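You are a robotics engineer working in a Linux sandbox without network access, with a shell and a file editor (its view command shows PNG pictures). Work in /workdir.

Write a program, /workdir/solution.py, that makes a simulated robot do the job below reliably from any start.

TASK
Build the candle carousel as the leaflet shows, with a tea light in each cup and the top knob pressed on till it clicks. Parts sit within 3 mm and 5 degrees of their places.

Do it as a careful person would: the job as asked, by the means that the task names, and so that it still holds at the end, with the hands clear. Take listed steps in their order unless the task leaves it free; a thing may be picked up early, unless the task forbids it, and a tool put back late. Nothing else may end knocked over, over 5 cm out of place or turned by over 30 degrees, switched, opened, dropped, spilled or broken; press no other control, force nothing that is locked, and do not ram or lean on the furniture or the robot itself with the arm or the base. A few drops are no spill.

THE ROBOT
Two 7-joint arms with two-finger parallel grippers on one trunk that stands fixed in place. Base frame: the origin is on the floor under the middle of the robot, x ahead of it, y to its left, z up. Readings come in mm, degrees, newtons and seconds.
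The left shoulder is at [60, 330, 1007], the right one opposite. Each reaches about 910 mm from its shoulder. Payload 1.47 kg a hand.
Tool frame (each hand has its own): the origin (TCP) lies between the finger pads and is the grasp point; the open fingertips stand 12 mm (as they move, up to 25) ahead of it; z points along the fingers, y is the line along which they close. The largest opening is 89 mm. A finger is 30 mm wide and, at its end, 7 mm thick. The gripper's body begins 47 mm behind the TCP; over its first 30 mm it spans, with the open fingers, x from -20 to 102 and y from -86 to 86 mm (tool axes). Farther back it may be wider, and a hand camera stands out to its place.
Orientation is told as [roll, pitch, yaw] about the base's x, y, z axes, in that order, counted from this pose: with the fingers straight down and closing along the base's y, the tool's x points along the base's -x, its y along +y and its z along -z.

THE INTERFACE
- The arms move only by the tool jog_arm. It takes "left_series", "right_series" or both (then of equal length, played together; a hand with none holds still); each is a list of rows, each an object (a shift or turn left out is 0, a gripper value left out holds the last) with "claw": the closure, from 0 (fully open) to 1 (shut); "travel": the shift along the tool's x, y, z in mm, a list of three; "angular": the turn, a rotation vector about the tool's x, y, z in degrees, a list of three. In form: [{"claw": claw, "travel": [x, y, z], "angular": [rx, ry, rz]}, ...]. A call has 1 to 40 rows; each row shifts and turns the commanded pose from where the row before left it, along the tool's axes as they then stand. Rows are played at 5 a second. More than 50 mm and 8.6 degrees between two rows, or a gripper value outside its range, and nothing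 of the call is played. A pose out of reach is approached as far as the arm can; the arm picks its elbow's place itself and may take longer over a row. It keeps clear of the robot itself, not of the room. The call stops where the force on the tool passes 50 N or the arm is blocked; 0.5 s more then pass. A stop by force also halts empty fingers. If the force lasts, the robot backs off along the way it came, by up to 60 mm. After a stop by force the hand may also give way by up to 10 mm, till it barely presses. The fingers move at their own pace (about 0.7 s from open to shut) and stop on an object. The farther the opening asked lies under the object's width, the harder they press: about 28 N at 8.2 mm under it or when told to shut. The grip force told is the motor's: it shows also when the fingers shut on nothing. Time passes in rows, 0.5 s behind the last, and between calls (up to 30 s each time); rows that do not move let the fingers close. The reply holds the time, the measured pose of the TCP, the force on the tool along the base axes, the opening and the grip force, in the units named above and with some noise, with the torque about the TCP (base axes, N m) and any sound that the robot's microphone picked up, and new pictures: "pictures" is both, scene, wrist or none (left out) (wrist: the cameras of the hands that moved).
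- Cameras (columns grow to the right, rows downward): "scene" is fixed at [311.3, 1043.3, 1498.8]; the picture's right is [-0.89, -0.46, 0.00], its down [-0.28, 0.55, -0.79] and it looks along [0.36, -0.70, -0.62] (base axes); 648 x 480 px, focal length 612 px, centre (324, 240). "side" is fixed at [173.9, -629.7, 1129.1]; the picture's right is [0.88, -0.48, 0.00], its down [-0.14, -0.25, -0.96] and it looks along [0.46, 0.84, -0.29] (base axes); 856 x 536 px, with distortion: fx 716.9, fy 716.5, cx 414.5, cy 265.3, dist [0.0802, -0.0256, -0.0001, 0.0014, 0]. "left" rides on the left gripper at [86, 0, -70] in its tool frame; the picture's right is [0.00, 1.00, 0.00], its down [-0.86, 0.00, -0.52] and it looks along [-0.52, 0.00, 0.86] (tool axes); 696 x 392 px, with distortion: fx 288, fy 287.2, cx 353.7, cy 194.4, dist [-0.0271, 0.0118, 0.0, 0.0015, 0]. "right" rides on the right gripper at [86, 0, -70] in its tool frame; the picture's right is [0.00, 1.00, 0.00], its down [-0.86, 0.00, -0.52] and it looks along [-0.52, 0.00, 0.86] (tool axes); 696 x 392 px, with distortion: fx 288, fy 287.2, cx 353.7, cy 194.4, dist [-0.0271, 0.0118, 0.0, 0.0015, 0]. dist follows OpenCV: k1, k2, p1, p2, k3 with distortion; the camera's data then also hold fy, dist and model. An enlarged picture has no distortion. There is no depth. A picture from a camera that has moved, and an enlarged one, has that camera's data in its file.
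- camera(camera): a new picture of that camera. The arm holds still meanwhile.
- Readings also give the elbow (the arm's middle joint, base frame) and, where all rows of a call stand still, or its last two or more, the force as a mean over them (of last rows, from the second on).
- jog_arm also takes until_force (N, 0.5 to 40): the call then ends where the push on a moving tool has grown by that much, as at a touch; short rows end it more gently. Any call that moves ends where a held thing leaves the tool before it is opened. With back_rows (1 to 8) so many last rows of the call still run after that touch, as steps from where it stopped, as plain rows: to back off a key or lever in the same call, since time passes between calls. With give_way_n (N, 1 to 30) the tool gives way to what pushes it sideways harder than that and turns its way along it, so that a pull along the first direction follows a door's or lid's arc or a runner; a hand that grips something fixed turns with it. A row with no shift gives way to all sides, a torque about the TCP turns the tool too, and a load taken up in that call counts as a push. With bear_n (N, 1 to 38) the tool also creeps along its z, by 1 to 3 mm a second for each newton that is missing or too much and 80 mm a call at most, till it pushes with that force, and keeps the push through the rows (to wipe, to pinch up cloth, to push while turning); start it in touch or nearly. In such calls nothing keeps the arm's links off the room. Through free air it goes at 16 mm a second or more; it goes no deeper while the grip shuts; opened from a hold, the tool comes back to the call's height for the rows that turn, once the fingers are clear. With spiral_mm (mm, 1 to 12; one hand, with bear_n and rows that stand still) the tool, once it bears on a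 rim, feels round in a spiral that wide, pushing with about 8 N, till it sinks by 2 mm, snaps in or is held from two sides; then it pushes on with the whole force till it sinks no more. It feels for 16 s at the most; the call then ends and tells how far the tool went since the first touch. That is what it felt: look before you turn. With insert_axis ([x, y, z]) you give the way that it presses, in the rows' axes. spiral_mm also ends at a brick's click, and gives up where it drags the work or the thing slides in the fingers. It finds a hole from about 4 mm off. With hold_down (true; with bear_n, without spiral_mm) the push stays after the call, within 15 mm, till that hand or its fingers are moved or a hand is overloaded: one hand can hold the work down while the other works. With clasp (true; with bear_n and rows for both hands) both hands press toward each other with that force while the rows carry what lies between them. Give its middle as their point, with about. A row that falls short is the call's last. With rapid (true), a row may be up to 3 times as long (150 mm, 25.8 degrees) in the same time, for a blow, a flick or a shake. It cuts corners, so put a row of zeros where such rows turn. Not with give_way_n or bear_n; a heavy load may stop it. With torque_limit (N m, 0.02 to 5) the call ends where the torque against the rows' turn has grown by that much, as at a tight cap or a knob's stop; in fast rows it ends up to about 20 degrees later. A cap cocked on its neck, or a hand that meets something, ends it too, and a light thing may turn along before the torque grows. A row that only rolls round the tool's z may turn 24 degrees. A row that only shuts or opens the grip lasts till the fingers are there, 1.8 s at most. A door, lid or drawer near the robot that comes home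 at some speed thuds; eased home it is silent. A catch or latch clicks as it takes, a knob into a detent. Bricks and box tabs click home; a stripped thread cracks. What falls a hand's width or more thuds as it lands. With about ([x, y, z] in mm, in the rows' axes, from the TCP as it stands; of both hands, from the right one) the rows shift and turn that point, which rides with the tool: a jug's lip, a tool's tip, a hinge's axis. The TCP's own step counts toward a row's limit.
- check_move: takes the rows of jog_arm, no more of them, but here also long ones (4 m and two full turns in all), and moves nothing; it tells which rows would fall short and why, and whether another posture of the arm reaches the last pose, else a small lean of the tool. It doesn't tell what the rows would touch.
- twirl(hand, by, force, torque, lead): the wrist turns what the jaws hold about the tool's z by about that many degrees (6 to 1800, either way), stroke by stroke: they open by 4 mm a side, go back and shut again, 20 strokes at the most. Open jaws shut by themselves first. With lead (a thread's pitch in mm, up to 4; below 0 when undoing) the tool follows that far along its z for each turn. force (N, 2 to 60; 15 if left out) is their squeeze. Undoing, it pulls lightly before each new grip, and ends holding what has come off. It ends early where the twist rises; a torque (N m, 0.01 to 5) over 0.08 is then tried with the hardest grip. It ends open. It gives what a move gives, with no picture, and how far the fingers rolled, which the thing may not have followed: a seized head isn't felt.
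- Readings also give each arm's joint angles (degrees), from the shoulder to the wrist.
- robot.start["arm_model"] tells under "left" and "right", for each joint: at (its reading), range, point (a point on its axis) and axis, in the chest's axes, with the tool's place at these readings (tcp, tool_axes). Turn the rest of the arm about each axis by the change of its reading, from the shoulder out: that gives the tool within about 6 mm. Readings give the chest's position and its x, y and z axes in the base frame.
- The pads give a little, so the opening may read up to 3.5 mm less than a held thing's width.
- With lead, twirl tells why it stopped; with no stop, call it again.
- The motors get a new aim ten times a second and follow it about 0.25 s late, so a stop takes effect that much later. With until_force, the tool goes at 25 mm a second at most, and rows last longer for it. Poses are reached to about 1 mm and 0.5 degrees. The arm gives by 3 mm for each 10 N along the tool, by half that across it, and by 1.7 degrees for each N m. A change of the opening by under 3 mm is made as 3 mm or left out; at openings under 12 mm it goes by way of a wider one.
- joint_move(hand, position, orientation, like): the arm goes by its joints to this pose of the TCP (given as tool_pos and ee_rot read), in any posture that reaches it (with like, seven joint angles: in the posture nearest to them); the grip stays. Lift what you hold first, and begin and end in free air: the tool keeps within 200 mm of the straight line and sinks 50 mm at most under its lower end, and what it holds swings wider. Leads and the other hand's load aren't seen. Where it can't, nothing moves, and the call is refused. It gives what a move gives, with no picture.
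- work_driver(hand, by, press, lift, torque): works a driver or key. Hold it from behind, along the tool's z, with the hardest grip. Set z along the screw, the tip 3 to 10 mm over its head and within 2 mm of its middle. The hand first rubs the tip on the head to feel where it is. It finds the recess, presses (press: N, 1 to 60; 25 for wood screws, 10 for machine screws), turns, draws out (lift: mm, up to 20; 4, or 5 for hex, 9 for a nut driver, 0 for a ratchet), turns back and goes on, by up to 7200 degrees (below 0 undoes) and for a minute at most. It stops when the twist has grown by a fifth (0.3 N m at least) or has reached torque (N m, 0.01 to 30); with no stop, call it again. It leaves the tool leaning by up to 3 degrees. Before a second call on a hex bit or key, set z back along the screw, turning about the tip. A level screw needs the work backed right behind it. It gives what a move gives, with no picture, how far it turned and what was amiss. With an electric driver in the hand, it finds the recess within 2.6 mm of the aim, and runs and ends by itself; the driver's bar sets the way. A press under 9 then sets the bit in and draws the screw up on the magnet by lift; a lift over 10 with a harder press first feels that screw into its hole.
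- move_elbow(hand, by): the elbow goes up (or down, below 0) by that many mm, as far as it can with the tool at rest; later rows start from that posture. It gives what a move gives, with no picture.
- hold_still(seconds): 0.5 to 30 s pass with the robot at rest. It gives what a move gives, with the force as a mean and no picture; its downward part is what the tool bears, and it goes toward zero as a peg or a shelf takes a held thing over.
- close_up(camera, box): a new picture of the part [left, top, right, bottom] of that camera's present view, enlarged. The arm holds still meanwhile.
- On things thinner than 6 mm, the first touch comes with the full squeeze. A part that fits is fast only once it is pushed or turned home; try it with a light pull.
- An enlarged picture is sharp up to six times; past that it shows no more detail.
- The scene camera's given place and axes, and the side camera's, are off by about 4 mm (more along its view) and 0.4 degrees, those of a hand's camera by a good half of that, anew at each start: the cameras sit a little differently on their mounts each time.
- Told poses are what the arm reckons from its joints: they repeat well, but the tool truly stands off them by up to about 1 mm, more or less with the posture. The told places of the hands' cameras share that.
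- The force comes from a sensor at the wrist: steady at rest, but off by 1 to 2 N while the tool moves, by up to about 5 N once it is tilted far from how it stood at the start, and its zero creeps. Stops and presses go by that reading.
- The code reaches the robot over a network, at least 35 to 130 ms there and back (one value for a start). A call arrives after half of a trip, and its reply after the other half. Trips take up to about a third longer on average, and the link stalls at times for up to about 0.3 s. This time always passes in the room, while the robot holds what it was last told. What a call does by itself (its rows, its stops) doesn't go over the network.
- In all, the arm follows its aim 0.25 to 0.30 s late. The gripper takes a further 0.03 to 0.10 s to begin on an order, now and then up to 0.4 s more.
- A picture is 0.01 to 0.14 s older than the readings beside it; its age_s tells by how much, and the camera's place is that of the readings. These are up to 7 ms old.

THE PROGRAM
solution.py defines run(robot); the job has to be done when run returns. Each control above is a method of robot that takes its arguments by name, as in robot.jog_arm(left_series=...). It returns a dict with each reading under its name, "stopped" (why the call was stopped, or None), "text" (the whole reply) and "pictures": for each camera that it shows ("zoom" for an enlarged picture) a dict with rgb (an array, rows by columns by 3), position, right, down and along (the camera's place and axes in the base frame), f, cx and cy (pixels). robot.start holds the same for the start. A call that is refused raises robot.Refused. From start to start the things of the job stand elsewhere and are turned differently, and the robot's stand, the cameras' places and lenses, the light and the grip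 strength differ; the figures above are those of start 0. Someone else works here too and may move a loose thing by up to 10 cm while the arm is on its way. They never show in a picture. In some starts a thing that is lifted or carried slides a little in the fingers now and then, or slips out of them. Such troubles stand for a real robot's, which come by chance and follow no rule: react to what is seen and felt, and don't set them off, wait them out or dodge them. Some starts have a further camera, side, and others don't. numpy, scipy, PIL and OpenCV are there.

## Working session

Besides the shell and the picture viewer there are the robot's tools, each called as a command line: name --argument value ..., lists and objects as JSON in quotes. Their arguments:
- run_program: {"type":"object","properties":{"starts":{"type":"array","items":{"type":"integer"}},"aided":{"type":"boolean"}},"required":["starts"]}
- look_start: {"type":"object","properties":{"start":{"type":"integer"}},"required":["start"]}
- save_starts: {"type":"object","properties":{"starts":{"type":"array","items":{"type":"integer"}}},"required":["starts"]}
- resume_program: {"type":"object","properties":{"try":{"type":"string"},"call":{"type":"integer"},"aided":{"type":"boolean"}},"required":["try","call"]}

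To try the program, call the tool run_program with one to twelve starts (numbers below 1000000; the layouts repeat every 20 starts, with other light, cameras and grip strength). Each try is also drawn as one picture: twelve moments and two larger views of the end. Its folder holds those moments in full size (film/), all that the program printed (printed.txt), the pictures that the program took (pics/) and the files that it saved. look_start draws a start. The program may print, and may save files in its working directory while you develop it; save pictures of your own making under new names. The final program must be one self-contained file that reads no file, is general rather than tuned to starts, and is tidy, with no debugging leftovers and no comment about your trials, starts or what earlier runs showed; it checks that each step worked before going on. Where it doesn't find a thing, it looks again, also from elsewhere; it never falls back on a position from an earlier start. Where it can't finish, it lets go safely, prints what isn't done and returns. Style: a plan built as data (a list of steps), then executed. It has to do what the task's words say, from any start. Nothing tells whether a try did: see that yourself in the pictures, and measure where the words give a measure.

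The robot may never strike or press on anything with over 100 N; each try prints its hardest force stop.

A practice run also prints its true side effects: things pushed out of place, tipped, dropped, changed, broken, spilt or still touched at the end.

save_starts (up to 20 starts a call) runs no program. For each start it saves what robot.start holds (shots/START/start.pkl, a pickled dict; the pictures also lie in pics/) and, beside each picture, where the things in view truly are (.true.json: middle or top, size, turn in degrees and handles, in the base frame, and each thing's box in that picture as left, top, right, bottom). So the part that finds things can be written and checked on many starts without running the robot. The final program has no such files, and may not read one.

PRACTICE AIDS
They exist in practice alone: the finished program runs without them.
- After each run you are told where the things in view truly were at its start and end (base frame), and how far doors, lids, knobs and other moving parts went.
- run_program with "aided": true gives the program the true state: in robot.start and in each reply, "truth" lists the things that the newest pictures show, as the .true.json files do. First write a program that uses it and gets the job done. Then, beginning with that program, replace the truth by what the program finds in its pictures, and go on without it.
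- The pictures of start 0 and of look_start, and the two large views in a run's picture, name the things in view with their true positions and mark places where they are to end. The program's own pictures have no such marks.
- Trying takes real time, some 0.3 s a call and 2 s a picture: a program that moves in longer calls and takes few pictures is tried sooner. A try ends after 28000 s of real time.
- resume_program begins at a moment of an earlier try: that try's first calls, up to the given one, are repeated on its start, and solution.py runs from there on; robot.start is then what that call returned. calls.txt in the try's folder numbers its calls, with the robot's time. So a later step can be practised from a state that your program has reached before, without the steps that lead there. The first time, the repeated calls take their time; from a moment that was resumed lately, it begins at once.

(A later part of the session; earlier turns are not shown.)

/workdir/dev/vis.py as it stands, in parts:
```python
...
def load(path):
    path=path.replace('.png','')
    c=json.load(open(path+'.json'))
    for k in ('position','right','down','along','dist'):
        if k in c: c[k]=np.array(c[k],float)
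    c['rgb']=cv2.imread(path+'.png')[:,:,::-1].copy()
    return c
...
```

View /tmp/a.png

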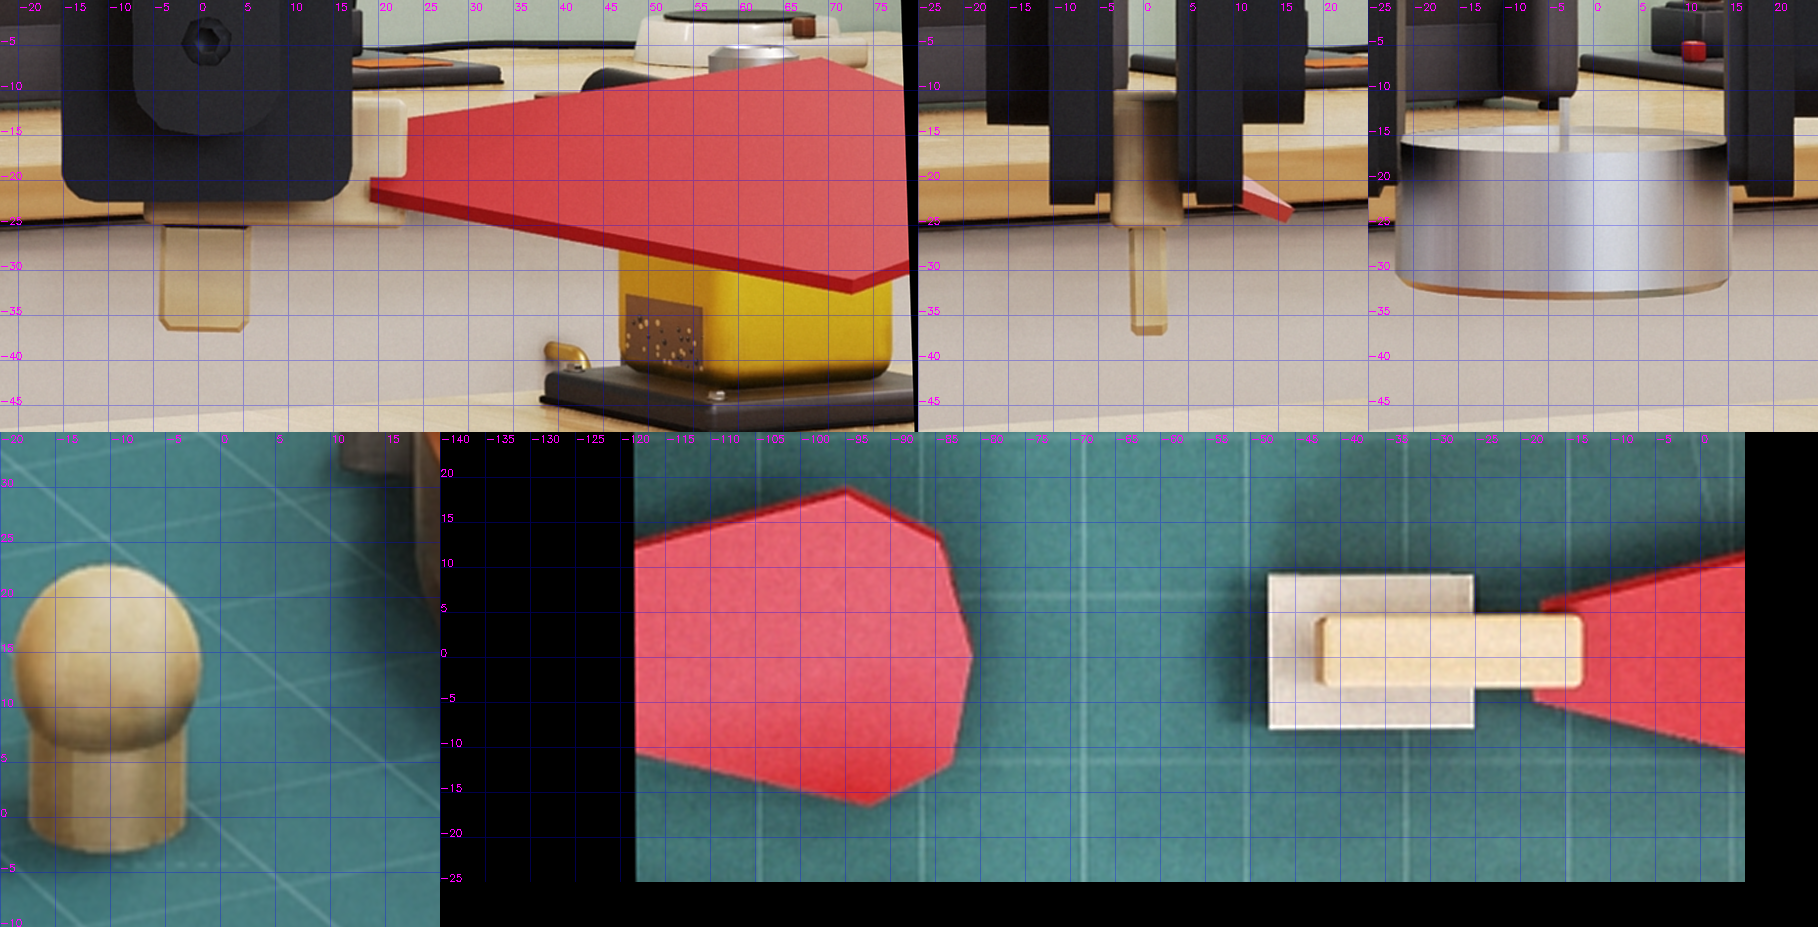

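```bash
cd /workdir && ls -R | head -80 && cat dev/lib0.py && cat dev/kin.py && cat dev/coll.py && cat dev/vis.py && cat dev/mont.py
```

```text
.:
dev
pics
runs
shots
solution.py
start0

./dev:
coll.py
kin.py
lib0.py
mont.py
vis.py

./pics:

./runs:
002_start0
003_start0
004_start0
005_start0
006_start1
007_start0
008_start0
009_start2
010_start0

./runs/002_start0:
calls.txt
film
film.png
pics
printed.txt
solution.py

./runs/002_start0/film:
00_0s.png
01_0s.png
02_0s.png
03_0s.png
04_0s.png
05_0s.png
06_1s.png
07_1s.png
08_1s.png
09_1s.png
10_1s.png
11_1s.png

./runs/002_start0/pics:
000_left.json
000_left.png
000_right.json
000_right.png
000_scene.json
000_scene.png
000_side.json
000_side.png
001_zoom.json
001_zoom.png
002_zoom.json
002_zoom.png
003_zoom.json
003_zoom.png
004_zoom.json
004_zoom.png
005_zoom.json
005_zoom.png
006_zoom.json
006_zoom.png
007_zoom.json
007_zoom.png
008_zoom.json
008_zoom.png
009_zoom.json
009_zoom.png
010_zoom.json
010_zoom.png

import numpy as np, time
from scipy.spatial.transform import Rotation as Rot
np.set_printoptions(precision=2,suppress=True,linewidth=170)
R0=np.diag([-1.,1,-1])
def rz(a): return Rot.from_euler('z',a,degrees=True).as_matrix()
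def ry(a): return Rot.from_euler('y',a,degrees=True).as_matrix()
def rx(a): return Rot.from_euler('x',a,degrees=True).as_matrix()
def toolR(az,tilt): return rz(az)@ry(-tilt)@np.diag([1.,-1,-1])
def rpy(R): return Rot.from_matrix(R@R0.T).as_euler('xyz',degrees=True)
def fromrpy(a): return Rot.from_euler('xyz',a,degrees=True).as_matrix()@R0
class Hand:
    def __init__(s,robot,name):
        s.robot,s.name=robot,name; s.read(robot.start); s.cp,s.cR=s.p,s.R
    def read(s,r):
        n=s.name; s.r=r
        if n+'_tool_pos' in r:
            s.p=np.array(r[n+'_tool_pos'],float); s.R=fromrpy(r[n+'_ee_rot']); s.w=r[n+'_width']
            s.F=np.array(r[n+'_ft_force']); s.q=np.array(r[n+'_joint angles'])
        return r
    def rows(s,way,step=40,turn=8):
        p,R=s.cp,s.cR; out=[]
        for w in way:
            p1=np.array(w[0],float); R1=w[1] if len(w)>1 and w[1] is not None else R
            rv=Rot.from_matrix(R.T@R1).as_rotvec(degrees=True)
            n=max(1,int(np.ceil(max(np.linalg.norm(p1-p)/step,np.linalg.norm(rv)/turn))))
            d=(p1-p)/n; dR=Rot.from_rotvec(rv/n,degrees=True).as_matrix()
            for i in range(n):
                row={'travel':(R.T@d).tolist(),'angular':(rv/n).tolist()}
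                if len(w)>2: row['claw']=w[2]
                out.append(row); R=R@dR
            p=p1
        return out
    def jog(s,rows,**k):
        r=s.read(s.robot.jog_arm(**{s.name+'_series':rows},**k))
        R_=s.cR
        for row in rows:
            s.cp=s.cp+s.cR@np.array(row.get('travel',[0,0,0.])); s.cR=s.cR@Rot.from_rotvec(row.get('angular',[0,0,0.]),degrees=True).as_matrix()
        if r['stopped']: s.cp=s.p
        return r
    def go(s,*way,step=40,turn=8,**k):
        r=s.jog(s.rows(way,step,turn),**k)
        w=way[-1]
        extra={k:v for k,v in r.items() if not k.startswith(('left','right','chest','stopped')) and k not in('text','pictures','stopped','clock','truth')}
        print(r['clock'],'go',np.array(w[0]),'err',s.p-w[0],'F',s.F,'w',s.w,(r['stopped'] or '')[:60],extra or '')
        return r
    def jm(s,p,R,like):
        r=s.read(s.robot.joint_move(hand=s.name,position=list(map(float,p)),orientation=rpy(R).tolist(),like=list(map(float,like))))
        s.cp,s.cR=np.array(p,float),R
        print(s.name,'jm',s.p-p,s.q,r['stopped'],r['clock']); return r
def proj(c,P):
    d=np.asarray(P,float)-c['position']; z=d@c['along']
    return np.array([c['cx']+c['f']*(d@c['right'])/z,c['cy']+c.get('fy',c['f'])*(d@c['down'])/z])
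def zoom(robot,name,c,P,half):
    u=proj(c,P); H,W=c['rgb'].shape[:2]
    z=(np.asarray(P)-c['position'])@c['along']
    hh=max(half*c['f']/z,H/12); hw=hh*W/H
    u=np.clip(u,[hw,hh],[W-hw,H-hh])
    return robot.close_up(camera=name,box=[int(u[0]-hw),int(u[1]-hh),int(u[0]+hw),int(u[1]+hh)])
def tip(w): return 12-42.04+np.sqrt(55**2-(w/2-8.9)**2)
def claw(w): return float(np.clip(1-w/89.5,0,1))
def lowgrasp(axis_xy,zlow,az,tilt,w,xc):
    "TCP for the pad's lowest point at zlow and the axis through pad point xc on the tip edge"
    R=toolR(az,tilt); t=np.radians(tilt)
    drop=12*abs(np.sin(t))+(tip(w)-4)*np.cos(t)+4
    g=R@np.array([xc,0,tip(w)-4])
    return np.array([axis_xy[0]-g[0],axis_xy[1]-g[1],zlow+drop]),R
Z=np.array([0,0,1.])
def pick(L,robot,p,R,w,up=60,lift=35,look=None):
    L.go((p+up*Z,R,claw(min(89,w+22))),pictures='wrist')
    L.go((p,R),step=15)
    L.go((p,R,claw(w-9)))
    L.go((p+14*Z,R),step=4)
    L.go((p+lift*Z,R),step=20,pictures='wrist')
def place(L,robot,p,R,w,depth,force=8,gap=8):
    L.go((p+(depth+3)*Z,R),step=12,pictures='wrist')
    L.go((p-3*Z,R),step=1.5,until_force=force)
    print('   height over goal',L.p[2]-p[2])
def release(L,w,up=60,gap=10):
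    L.go((L.cp,L.cR,claw(min(89,w+gap))))
    L.go((L.cp+up*Z,L.cR),step=15,pictures='wrist')
def moved(p,R,src,dst,daz):
    Q=rz(daz); return np.array(dst)+Q@(p-src),Q@R
import pickle, numpy as np
from scipy.spatial.transform import Rotation as Rot
from scipy.optimize import least_squares
R0=np.diag([-1.,1,-1])
def rz(a): return Rot.from_euler('z',a,degrees=True).as_matrix()
def ry(a): return Rot.from_euler('y',a,degrees=True).as_matrix()
def rx(a): return Rot.from_euler('x',a,degrees=True).as_matrix()
def toolR(az,tilt):
    "camera side toward azimuth az, fingers leaning toward az by tilt"
    return rz(az)@ry(-tilt)@np.diag([1.,-1,-1])
class Arm:
    def __init__(s,start,hand):
        m=start['arm_model'][hand]; s.at=np.array(m['at']); s.rng=np.array(m['range'])
        c=np.array(start['chest position'])
        s.pt=np.array(m['point'])+c; s.ax=np.array(m['axis']); s.ax/=np.linalg.norm(s.ax,axis=1)[:,None]
        s.tcp=np.array(m['tcp'])+c; s.R=np.array(m['tool_axes']).T
    def fk(s,q,pts=False):
        R=np.eye(3);t=np.zeros(3);P=[];A=[]
        for i in range(7):
            P.append(R@s.pt[i]+t);A.append(R@s.ax[i])
            Ri=Rot.from_rotvec(s.ax[i]*np.radians(q[i]-s.at[i])).as_matrix()
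            t=t+R@(s.pt[i]-Ri@s.pt[i]);R=R@Ri
        if pts: return R@s.tcp+t,R@s.R,np.array(P),np.array(A)
        return R@s.tcp+t,R@s.R
    def ik(s,p,R,q0,w=0.02):
        def f(q):
            a,B=s.fk(q)
            return np.r_[a-p,200*Rot.from_matrix(B@R.T).as_rotvec(),w*(q-q0)*0.1]
        r=least_squares(f,np.clip(q0,s.rng[:,0]+1,s.rng[:,1]-1),bounds=(s.rng[:,0],s.rng[:,1]))
        return r.x,np.linalg.norm(r.fun[:6])
if __name__=='__main__':
    np.set_printoptions(precision=1,suppress=True,linewidth=150)
    st=pickle.load(open('shots/4/start.pkl','rb'))
    L=Arm(st,'left')
    s2=pickle.load(open('shots/3/start.pkl','rb'))
    print(L.fk(np.array(s2['left_joint angles'])),s2['left_tool_pos'])
    q0=np.array([0,-30,0,90,0,60,0.])
    print(L.fk(q0,True))
    for name,p in [('post',(795,95,860)),('postup',(795,95,920)),('tree1',(795,17,765)),('tree2',(795,-47,765)),('tree2up',(795,-47,830)),('cup4',(705,-125,745)),('cup4up',(705,-125,830)),('tea4',(615,-125,745)),('hub',(695,605,760)),('hubtop',(695,250,950)),('hubtop+',(730,250,990)),('bl',(713,531,760))]:
        p=np.array(p,float); az=np.degrees(np.arctan2(p[1]-330,p[0]-60))
        for tilt in (0,10,20,30,40):
            q,e=L.ik(p,toolR(az,tilt),q0)
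            print(name,tilt,round(az),q,round(e,1))
import numpy as np
exec(open('dev/lib0.py').read())
def box(x,y,z,s):
    g=[np.linspace(a,b,max(2,int(np.ceil((b-a)/s))+1)) for a,b in (x,y,z)]
    P=np.stack(np.meshgrid(*g,indexing='ij'),-1)
    m=np.ones(P.shape[:3],bool); m[1:-1,1:-1,1:-1]=False
    return P[m]
def handpts(w):
    t=tip(w); h=w/2
    side=np.vstack([box((-15,15),(h,h+7),(t-40,t-1),4),box((-8,8),(h+7,h+12),(t-40,t-6),5),box((-15,15),(h,h+30),(t-66,t-40),6),box((-7,7),(h+20,min(h+51,86)),(t-95,t-58),6)])
    P=[side,side*[1,-1,1],box((-62,-30),(-17,17),(-122,-80),7),box((74,109),(-14,14),(-102,-66),7)]
    P.append(np.linspace((35,0,-123),(82,0,-95),8)+[0,6,0]);P.append(np.linspace((35,0,-123),(82,0,-95),8)-[0,6,0])
    a=np.linspace(0,2*np.pi,36,endpoint=False)
    for z in np.arange(-47,-260,-8.):
        ax=np.interp(-z,[47,150,185,200],[27,38,38,46]); ay=np.interp(-z,[47,150,175,185,200],[50,50,52,40,46]); n=np.interp(-z,[47,150],[.45,.9])
        P.append(np.c_[ax*np.sign(np.cos(a))*abs(np.cos(a))**n,ay*np.sign(np.sin(a))*abs(np.sin(a))**n,np.full(36,z)])
    P.append(box((-25,25),(-46,46),(-48,-47),8))
    return np.vstack(P)
def clear(p,R,w,obs):
    P=handpts(w)@R.T+p; best=[]
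    for (x,y,r,z0,z1) in obs:
        a=np.hypot(P[:,0]-x,P[:,1]-y)-r; b=np.maximum(P[:,2]-z1,z0-P[:,2])
        d=np.where((a<0)&(b<0),np.maximum(a,b),np.hypot(np.maximum(a,0),np.maximum(b,0)))
        best.append(d.min())
    return min(best)
def reach(p,R):
    S=np.array([60,330,1007.]); z=R[:,2]; F=p-247*z
    d=S-F; side=d-(d@z)*z
    return 657-np.linalg.norm(F+76*side/np.linalg.norm(side)-S)
post=[(725,250,9,742,890),(725,250,11,885,897),(725,250,2,897,921),(725,250,15,742,751)]
def tree(x,y,z=742): return [(x,y,13,z,z+20),(x,y,10.5,z,z+33),(x,y,7,z,z+45),(x,y,3,z,z+55)]
if __name__=='__main__':
    def table(name,xy,zl,w,obs,tilts,azs=range(-150,151,15)):
        print(name); print('    ',' '.join('%7d'%a for a in azs))
        for t in tilts:
            out=[]
            for az in azs:
                p,R=lowgrasp(xy,zl,az,t,w,-6 if t>5 else 0)
                c=min(clear(p+h*Z,R,w+10,obs) for h in (0,20,40,60)); r=min(reach(p+h*Z,R) for h in (0,60))
                out.append('%3d/%3d'%(c,r) if c>0 and r>0 else '   .   ')
            print('%4d'%t,' '.join(out))
    T=tree(725,176)+tree(725,324)
    azs=range(-120,121,15)
    table('tree+',(725,324),744,26,post,[32],azs);table('tree-',(725,176),744,26,post,[32],azs)
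    for xy in ((770,295),(770,205)): table(xy,xy,744,43,post+T,[0,5,10,15,20,30],azs)
    for xy in ((680,295),(680,205)): table(xy,xy,744,43,post+T,[0,10,20,30],azs)
import json, numpy as np, cv2
np.set_printoptions(precision=2,suppress=True,linewidth=170)
def load(path):
    path=path.replace('.png','')
    c=json.load(open(path+'.json'))
    for k in ('position','right','down','along','dist'):
        if k in c: c[k]=np.array(c[k],float)
    c['rgb']=cv2.imread(path+'.png')[:,:,::-1].copy()
    return c
def proj(c,P):
    d=np.asarray(P,float)-c['position']; z=d@c['along']
    x=(d@c['right'])/z; y=(d@c['down'])/z
    if 'dist' in c:
        k1,k2,p1,p2,k3=c['dist']; r2=x*x+y*y; s=1+k1*r2+k2*r2**2+k3*r2**3
        x,y=x*s+2*p1*x*y+p2*(r2+2*x*x),y*s+p1*(r2+2*y*y)+2*p2*x*y
    return np.stack([c['cx']+c['f']*x,c['cy']+c.get('fy',c['f'])*y],-1)
def plane(c,O,U,V,ur,vr,s,grid=10):
    "picture of the plane O+uU+vV, u to the right, v up, s px/mm"
    u=np.arange(ur[0]*s,ur[1]*s)/s; v=np.arange(vr[1]*s,vr[0]*s,-1)/s
    P=np.array(O,float)+u[None,:,None]*np.array(U,float)+v[:,None,None]*np.array(V,float)
    m=proj(c,P).astype(np.float32)-0.5
    im=cv2.remap(c['rgb'],m[...,0],m[...,1],cv2.INTER_CUBIC)
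    if grid:
        ov=im.copy()
        for a in range(int(np.ceil(ur[0]/grid))*grid,int(ur[1]),grid):
            x=int(round((a-ur[0])*s)); cv2.line(ov,(x,0),(x,im.shape[0]),(0,0,255),1)
        for a in range(int(np.ceil(vr[0]/grid))*grid,int(vr[1]),grid):
            y=int(round((vr[1]-a)*s)); cv2.line(ov,(0,y),(im.shape[1],y),(0,0,255),1)
        im=cv2.addWeighted(im,.7,ov,.3,0)
        for a in range(int(np.ceil(ur[0]/grid))*grid,int(ur[1]),grid):
            cv2.putText(im,str(a),(int((a-ur[0])*s)+1,10),0,.33,(255,0,255),1)
        for a in range(int(np.ceil(vr[0]/grid))*grid,int(vr[1]),grid):
            cv2.putText(im,str(a),(0,int((vr[1]-a)*s)-1),0,.33,(255,0,255),1)
    return im
def facing(c,O,ur,vr,s,grid=10):
    d=np.array(O,float)-c['position']; U=np.cross(d,[0,0,1.]); U/=np.linalg.norm(U)
    return plane(c,O,U,[0,0,1],ur,vr,s,grid)
def save(f,*ims,vert=False):
    if vert:
        W=max(i.shape[1] for i in ims); M=np.vstack([np.pad(i,((0,0),(0,W-i.shape[1]),(0,0))) for i in ims])
    else:
        H=max(i.shape[0] for i in ims); M=np.hstack([np.pad(i,((0,H-i.shape[0]),(0,0),(0,0))) for i in ims])
    cv2.imwrite(f,M[:,:,::-1])
import sys
from PIL import Image
def mont(files,out,cols=2,w=None):
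    ims=[Image.open(f).convert('RGB') for f in files]
    if w: ims=[i.resize((w,int(i.height*w/i.width)),Image.LANCZOS) for i in ims]
    W=max(i.width for i in ims);H=max(i.height for i in ims)
    rows=(len(ims)+cols-1)//cols
    M=Image.new('RGB',(W*cols,H*rows))
    for k,i in enumerate(ims): M.paste(i,(W*(k%cols),H*(k//cols)))
    M.save(out)
if __name__=='__main__':
    mont(sys.argv[4:],sys.argv[1],int(sys.argv[2]),int(sys.argv[3]) or None)
```

View /workdir/start0/pics/000_scene.png

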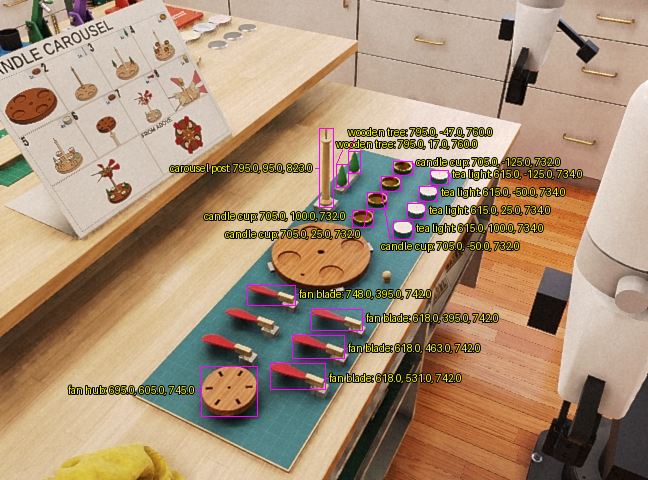

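View /workdir/start0/pics/000_side.png

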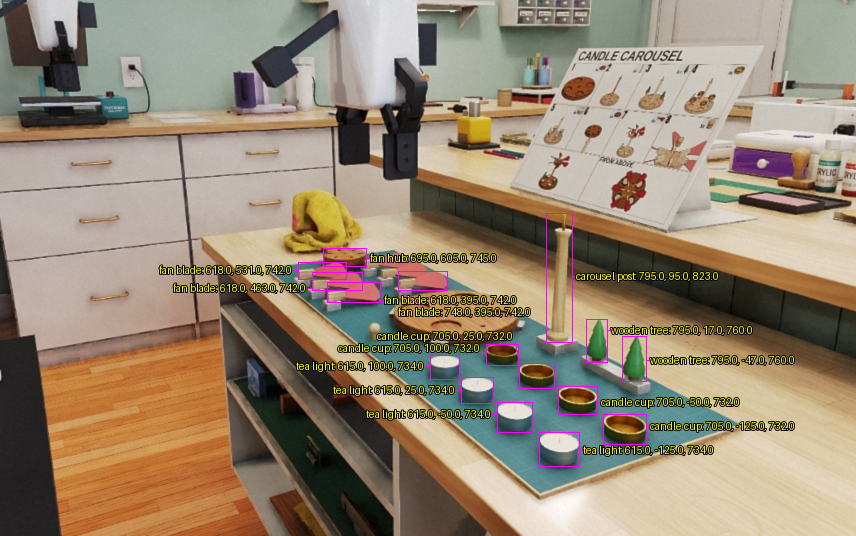

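```bash
cd /workdir && ls runs/004_start0/pics/*.png runs/007_start0/pics/*.png runs/010_start0/pics/*.png && cat runs/004_start0/calls.txt | head -40 && cat runs/010_start0/calls.txt | head -80 && cat runs/004_start0/pics/004_left.json && cat runs/004_start0/pics/005_zoom.json; cat shots/0/pics/*left.true.json | head -c 1500
```

```text
runs/004_start0/pics/000_left.png
runs/004_start0/pics/000_right.png
runs/004_start0/pics/000_scene.png
runs/004_start0/pics/000_side.png
runs/004_start0/pics/004_left.png
runs/004_start0/pics/005_scene.png
runs/004_start0/pics/006_left.png
runs/004_start0/pics/007_zoom.png
runs/004_start0/pics/009_left.png
runs/004_start0/pics/011_zoom.png
runs/004_start0/pics/013_left.png
runs/004_start0/pics/014_zoom.png
runs/004_start0/pics/017_left.png
runs/004_start0/pics/018_zoom.png
runs/004_start0/pics/022_left.png
runs/004_start0/pics/023_zoom.png
runs/004_start0/pics/025_left.png
runs/004_start0/pics/027_zoom.png
runs/004_start0/pics/029_left.png
runs/004_start0/pics/030_zoom.png
runs/007_start0/pics/000_left.png
runs/007_start0/pics/000_right.png
runs/007_start0/pics/000_scene.png
runs/007_start0/pics/000_side.png
runs/007_start0/pics/005_zoom.png
runs/007_start0/pics/007_zoom.png
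runs/007_start0/pics/009_zoom.png
runs/007_start0/pics/011_zoom.png
runs/007_start0/pics/014_left.png
runs/007_start0/pics/015_left.png
runs/007_start0/pics/019_left.png
runs/007_start0/pics/020_zoom.png
runs/007_start0/pics/021_zoom.png
runs/007_start0/pics/022_left.png
runs/007_start0/pics/023_zoom.png
runs/007_start0/pics/024_left.png
runs/007_start0/pics/028_left.png
runs/007_start0/pics/031_left.png
runs/007_start0/pics/036_left.png
runs/007_start0/pics/037_zoom.png
runs/007_start0/pics/038_zoom.png
runs/007_start0/pics/039_left.png
runs/007_start0/pics/041_left.png
runs/007_start0/pics/045_left.png
runs/007_start0/pics/046_zoom.png
runs/007_start0/pics/049_left.png
runs/007_start0/pics/054_left.png
runs/007_start0/pics/055_zoom.png
runs/007_start0/pics/056_zoom.png
runs/007_start0/pics/057_left.png
runs/007_start0/pics/059_left.png
runs/007_start0/pics/062_left.png
runs/007_start0/pics/064_zoom.png
runs/010_start0/pics/000_left.png
runs/010_start0/pics/000_right.png
runs/010_start0/pics/000_scene.png
runs/010_start0/pics/000_side.png
runs/010_start0/pics/005_left.png
runs/010_start0/pics/006_zoom.png
runs/010_start0/pics/007_left.png
runs/010_start0/pics/012_left.png
runs/010_start0/pics/013_zoom.png
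runs/010_start0/pics/017_zoom.png
runs/010_start0/pics/019_zoom.png
runs/010_start0/pics/022_left.png
runs/010_start0/pics/025_left.png
runs/010_start0/pics/028_left.png
runs/010_start0/pics/029_zoom.png
runs/010_start0/pics/030_left.png
runs/010_start0/pics/035_left.png
runs/010_start0/pics/036_zoom.png
runs/010_start0/pics/040_zoom.png
runs/010_start0/pics/043_left.png
runs/010_start0/pics/046_left.png
runs/010_start0/pics/049_left.png
runs/010_start0/pics/050_zoom.png
runs/010_start0/pics/051_left.png
runs/010_start0/pics/056_left.png
runs/010_start0/pics/057_zoom.png
runs/010_start0/pics/061_zoom.png
runs/010_start0/pics/064_left.png
runs/010_start0/pics/068_left.png
runs/010_start0/pics/070_left.png
runs/010_start0/pics/071_zoom.png
runs/010_start0/pics/072_left.png
runs/010_start0/pics/078_left.png
runs/010_start0/pics/079_zoom.png
runs/010_start0/pics/083_zoom.png
runs/010_start0/pics/085_left.png
runs/010_start0/pics/089_left.png
1 2.8 s jog_arm
2 6.0 s joint_move
3 6.1 s camera
4 6.1 s camera
5 7.7 s jog_arm
6 7.8 s close_up
7 8.8 s jog_arm
8 11.4 s jog_arm
9 11.4 s close_up
10 12.4 s jog_arm
11 15.8 s jog_arm
12 15.8 s close_up
13 17.0 s jog_arm
14 18.8 s jog_arm
15 18.8 s close_up
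16 19.8 s jog_arm
17 23.8 s jog_arm
18 26.4 s jog_arm
19 26.4 s close_up
20 27.4 s jog_arm
21 29.2 s jog_arm
22 29.3 s close_up
23 30.3 s jog_arm
24 32.5 s jog_arm
25 32.6 s close_up
26 33.8 s jog_arm
1 2.2 s joint_move
2 5.4 s joint_move
3 6.8 s jog_arm
4 7.8 s jog_arm
5 7.8 s close_up
6 8.6 s jog_arm
7 10.0 s jog_arm
8 11.2 s jog_arm
9 12.6 s jog_arm
10 13.6 s jog_arm
11 13.6 s close_up
12 15.2 s jog_arm
13 18.2 s jog_arm
14 18.3 s close_up
15 21.3 s jog_arm
16 21.4 s close_up
17 25.4 s jog_arm
18 26.6 s jog_arm
19 28.6 s jog_arm
20 29.5 s jog_arm
21 31.5 s jog_arm
22 33.3 s jog_arm
23 34.3 s jog_arm
24 34.4 s close_up
25 35.2 s jog_arm
26 36.6 s jog_arm
27 38.7 s jog_arm
28 39.7 s jog_arm
29 40.7 s jog_arm
30 40.7 s close_up
31 43.1 s jog_arm
32 45.5 s jog_arm
33 45.5 s close_up
34 49.7 s jog_arm
35 50.9 s jog_arm
36 53.2 s jog_arm
37 54.2 s jog_arm
38 57.0 s jog_arm
39 58.8 s jog_arm
40 59.8 s jog_arm
41 59.8 s close_up
42 60.6 s jog_arm
43 62.0 s jog_arm
44 63.8 s jog_arm
45 65.3 s jog_arm
46 66.3 s jog_arm
47 66.3 s close_up
48 68.1 s jog_arm
49 70.4 s jog_arm
50 70.5 s close_up
51 73.7 s jog_arm
52 74.9 s jog_arm
53 78.1 s jog_arm
54 79.5 s jog_arm
55 81.5 s jog_arm
56 83.2 s jog_arm
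57 84.2 s jog_arm
58 84.3 s close_up
59 85.6 s jog_arm
60 87.5 s jog_arm
61 88.7 s jog_arm
62 92.7 s jog_arm
63 93.9 s jog_arm
64 94.0 s close_up
65 96.7 s jog_arm
66 99.7 s jog_arm
67 99.8 s close_up
68 104.2 s jog_arm
69 105.4 s jog_arm
70 107.4 s jog_arm
71 108.4 s jog_arm
72 111.2 s jog_arm
{"position": [638.4, 279.9, 1113.5], "right": [-0.0028, -1.0, -0.0013], "down": [-0.9997, 0.0028, 0.023], "along": [-0.023, 0.0014, -0.9997], "f": 288.0, "cx": 353.7, "cy": 194.4, "fy": 287.2, "dist": [-0.0271, 0.0118, 0.0, 0.0015, 0], "model": "radial", "age_s": 0.024}{"time_s": 0.0, "things": [{"name": "carousel post", "centre": [795.0, 95.0, 823.0], "size": [30.0, 30.0, 192.0], "yaw": -90.0, "tilt": 0, "foot_top_z": [728.0, 919.0], "box": [52, 324, 117, 394]}, {"name": "wooden tree", "centre": [795.0, 17.0, 760.0], "size": [26.0, 26.0, 67.0], "yaw": -90.0, "tilt": 0, "foot_top_z": [727.0, 794.0], "box": [55, 325, 81, 350]}, {"name": "wooden tree", "centre": [795.0, -47.0, 760.0], "size": [26.0, 26.0, 67.0], "yaw": -90.0, "tilt": 0, "foot_top_z": [727.0, 794.0], "box": [26, 326, 54, 350]}, {"name": "candle cup", "centre": [705.0, 100.0, 732.0], "size": [43.0, 43.0, 13.0], "yaw": -90.0, "tilt": 0, "foot_top_z": [726.0, 739.0], "box": [82, 291, 108, 309]}, {"name": "tea light", "centre": [615.0, 100.0, 734.0], "size": [38.0, 38.0, 16.0], "yaw": -90.0, "tilt": 0, "foot_top_z": [726.0, 742.0], "box": [60, 263, 87, 282]}, {"name": "candle cup", "centre": [705.0, 25.0, 732.0], "size": [43.0, 43.0, 13.0], "yaw": -90.0, "tilt": 0, "foot_top_z": [726.0, 739.0], "box": [49, 291, 75, 308]}, {"name": "tea light", "centre": [615.0, 25.0, 734.0], "size": [38.0, 38.0, 16.0], "yaw": -90.0, "tilt": 0, "foot_top_z": [726.0, 742.0], "box": [23, 263, 51, 282]}, {"name": "candle cup", "centre": [705.0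, -50.0, 732.0], "size": [43.0, 43.0, 13.0], "yaw": -90.0, "tilt": 0, "foot_top_z": [726.0, 739.0], "box": [14, 291, 42, 309]}, {"name": "tea light", "centre": [615.0, -50.0, 734.0], "size": [38.0, 38.0, 16.0], "yaw": -90.0, "tilt": 0, "foot_top_z": [726.0, 742.0cat: runs/004_start0/pics/005_zoom.json: No such file or directory
```

View /workdir/runs/004_start0/pics/004_left.png

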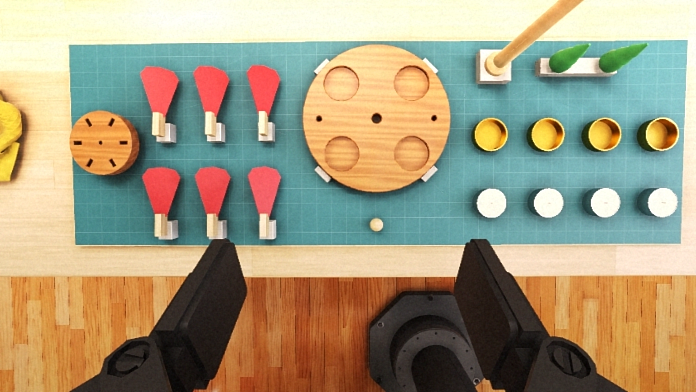

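```bash
cd /workdir && python3 dev/mont.py /tmp/m1.png 2 696 runs/004_start0/pics/{007,011,014,018,023,027}_zoom.png && python3 dev/mont.py /tmp/m2.png 2 696 runs/010_start0/pics/{005_left,006_zoom,012_left,013_zoom,017_zoom,019_zoom}.png && python3 - <<'E'
import json,glob
for s in range(20):
    f=glob.glob(f'shots/{s}/pics/*scene.true.json')[0]
    t=json.load(open(f))['things']
    print(s,len(t),[ (x['name'][:6],x['centre'][:2],x['yaw']) for x in t if x['name'] in('carousel post','fan hub')], len(glob.glob(f'shots/{s}/pics/*.png')))
E
```

```text
0 16 [('carous', [795.0, 95.0], -90.0), ('fan hu', [695.0, 605.0], -90.0)] 4
1 16 [('carous', [795.0, 95.0], -90.0), ('fan hu', [695.0, 605.0], -90.0)] 4
2 16 [('carous', [795.0, 95.0], -90.0), ('fan hu', [695.0, 605.0], -90.0)] 4
3 16 [('carous', [795.0, 95.0], -90.0), ('fan hu', [695.0, 605.0], -90.0)] 4
4 16 [('carous', [795.0, 95.0], -90.0), ('fan hu', [695.0, 605.0], -90.0)] 4
5 16 [('carous', [795.0, 95.0], -90.0), ('fan hu', [695.0, 605.0], -90.0)] 4
6 16 [('carous', [795.0, 95.0], -90.0), ('fan hu', [695.0, 605.0], -90.0)] 4
7 16 [('carous', [795.0, 95.0], -90.0), ('fan hu', [695.0, 605.0], -90.0)] 4
8 16 [('carous', [795.0, 95.0], -90.0), ('fan hu', [695.0, 605.0], -90.0)] 4
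9 16 [('carous', [795.0, 95.0], -90.0), ('fan hu', [695.0, 605.0], -90.0)] 4
10 16 [('carous', [795.0, 95.0], -90.0), ('fan hu', [695.0, 605.0], -90.0)] 4
11 16 [('carous', [795.0, 95.0], -90.0), ('fan hu', [695.0, 605.0], -90.0)] 4
12 16 [('carous', [795.0, 95.0], -90.0), ('fan hu', [695.0, 605.0], -90.0)] 4
13 16 [('carous', [795.0, 95.0], -90.0), ('fan hu', [695.0, 605.0], -90.0)] 4
14 16 [('carous', [795.0, 95.0], -90.0), ('fan hu', [695.0, 605.0], -90.0)] 4
15 16 [('carous', [795.0, 95.0], -90.0), ('fan hu', [695.0, 605.0], -90.0)] 4
16 16 [('carous', [795.0, 95.0], -90.0), ('fan hu', [695.0, 605.0], -90.0)] 4
17 16 [('carous', [795.0, 95.0], -90.0), ('fan hu', [695.0, 605.0], -90.0)] 4
18 16 [('carous', [795.0, 95.0], -90.0), ('fan hu', [695.0, 605.0], -90.0)] 4
19 16 [('carous', [795.0, 95.0], -90.0), ('fan hu', [695.0, 605.0], -90.0)] 4
```

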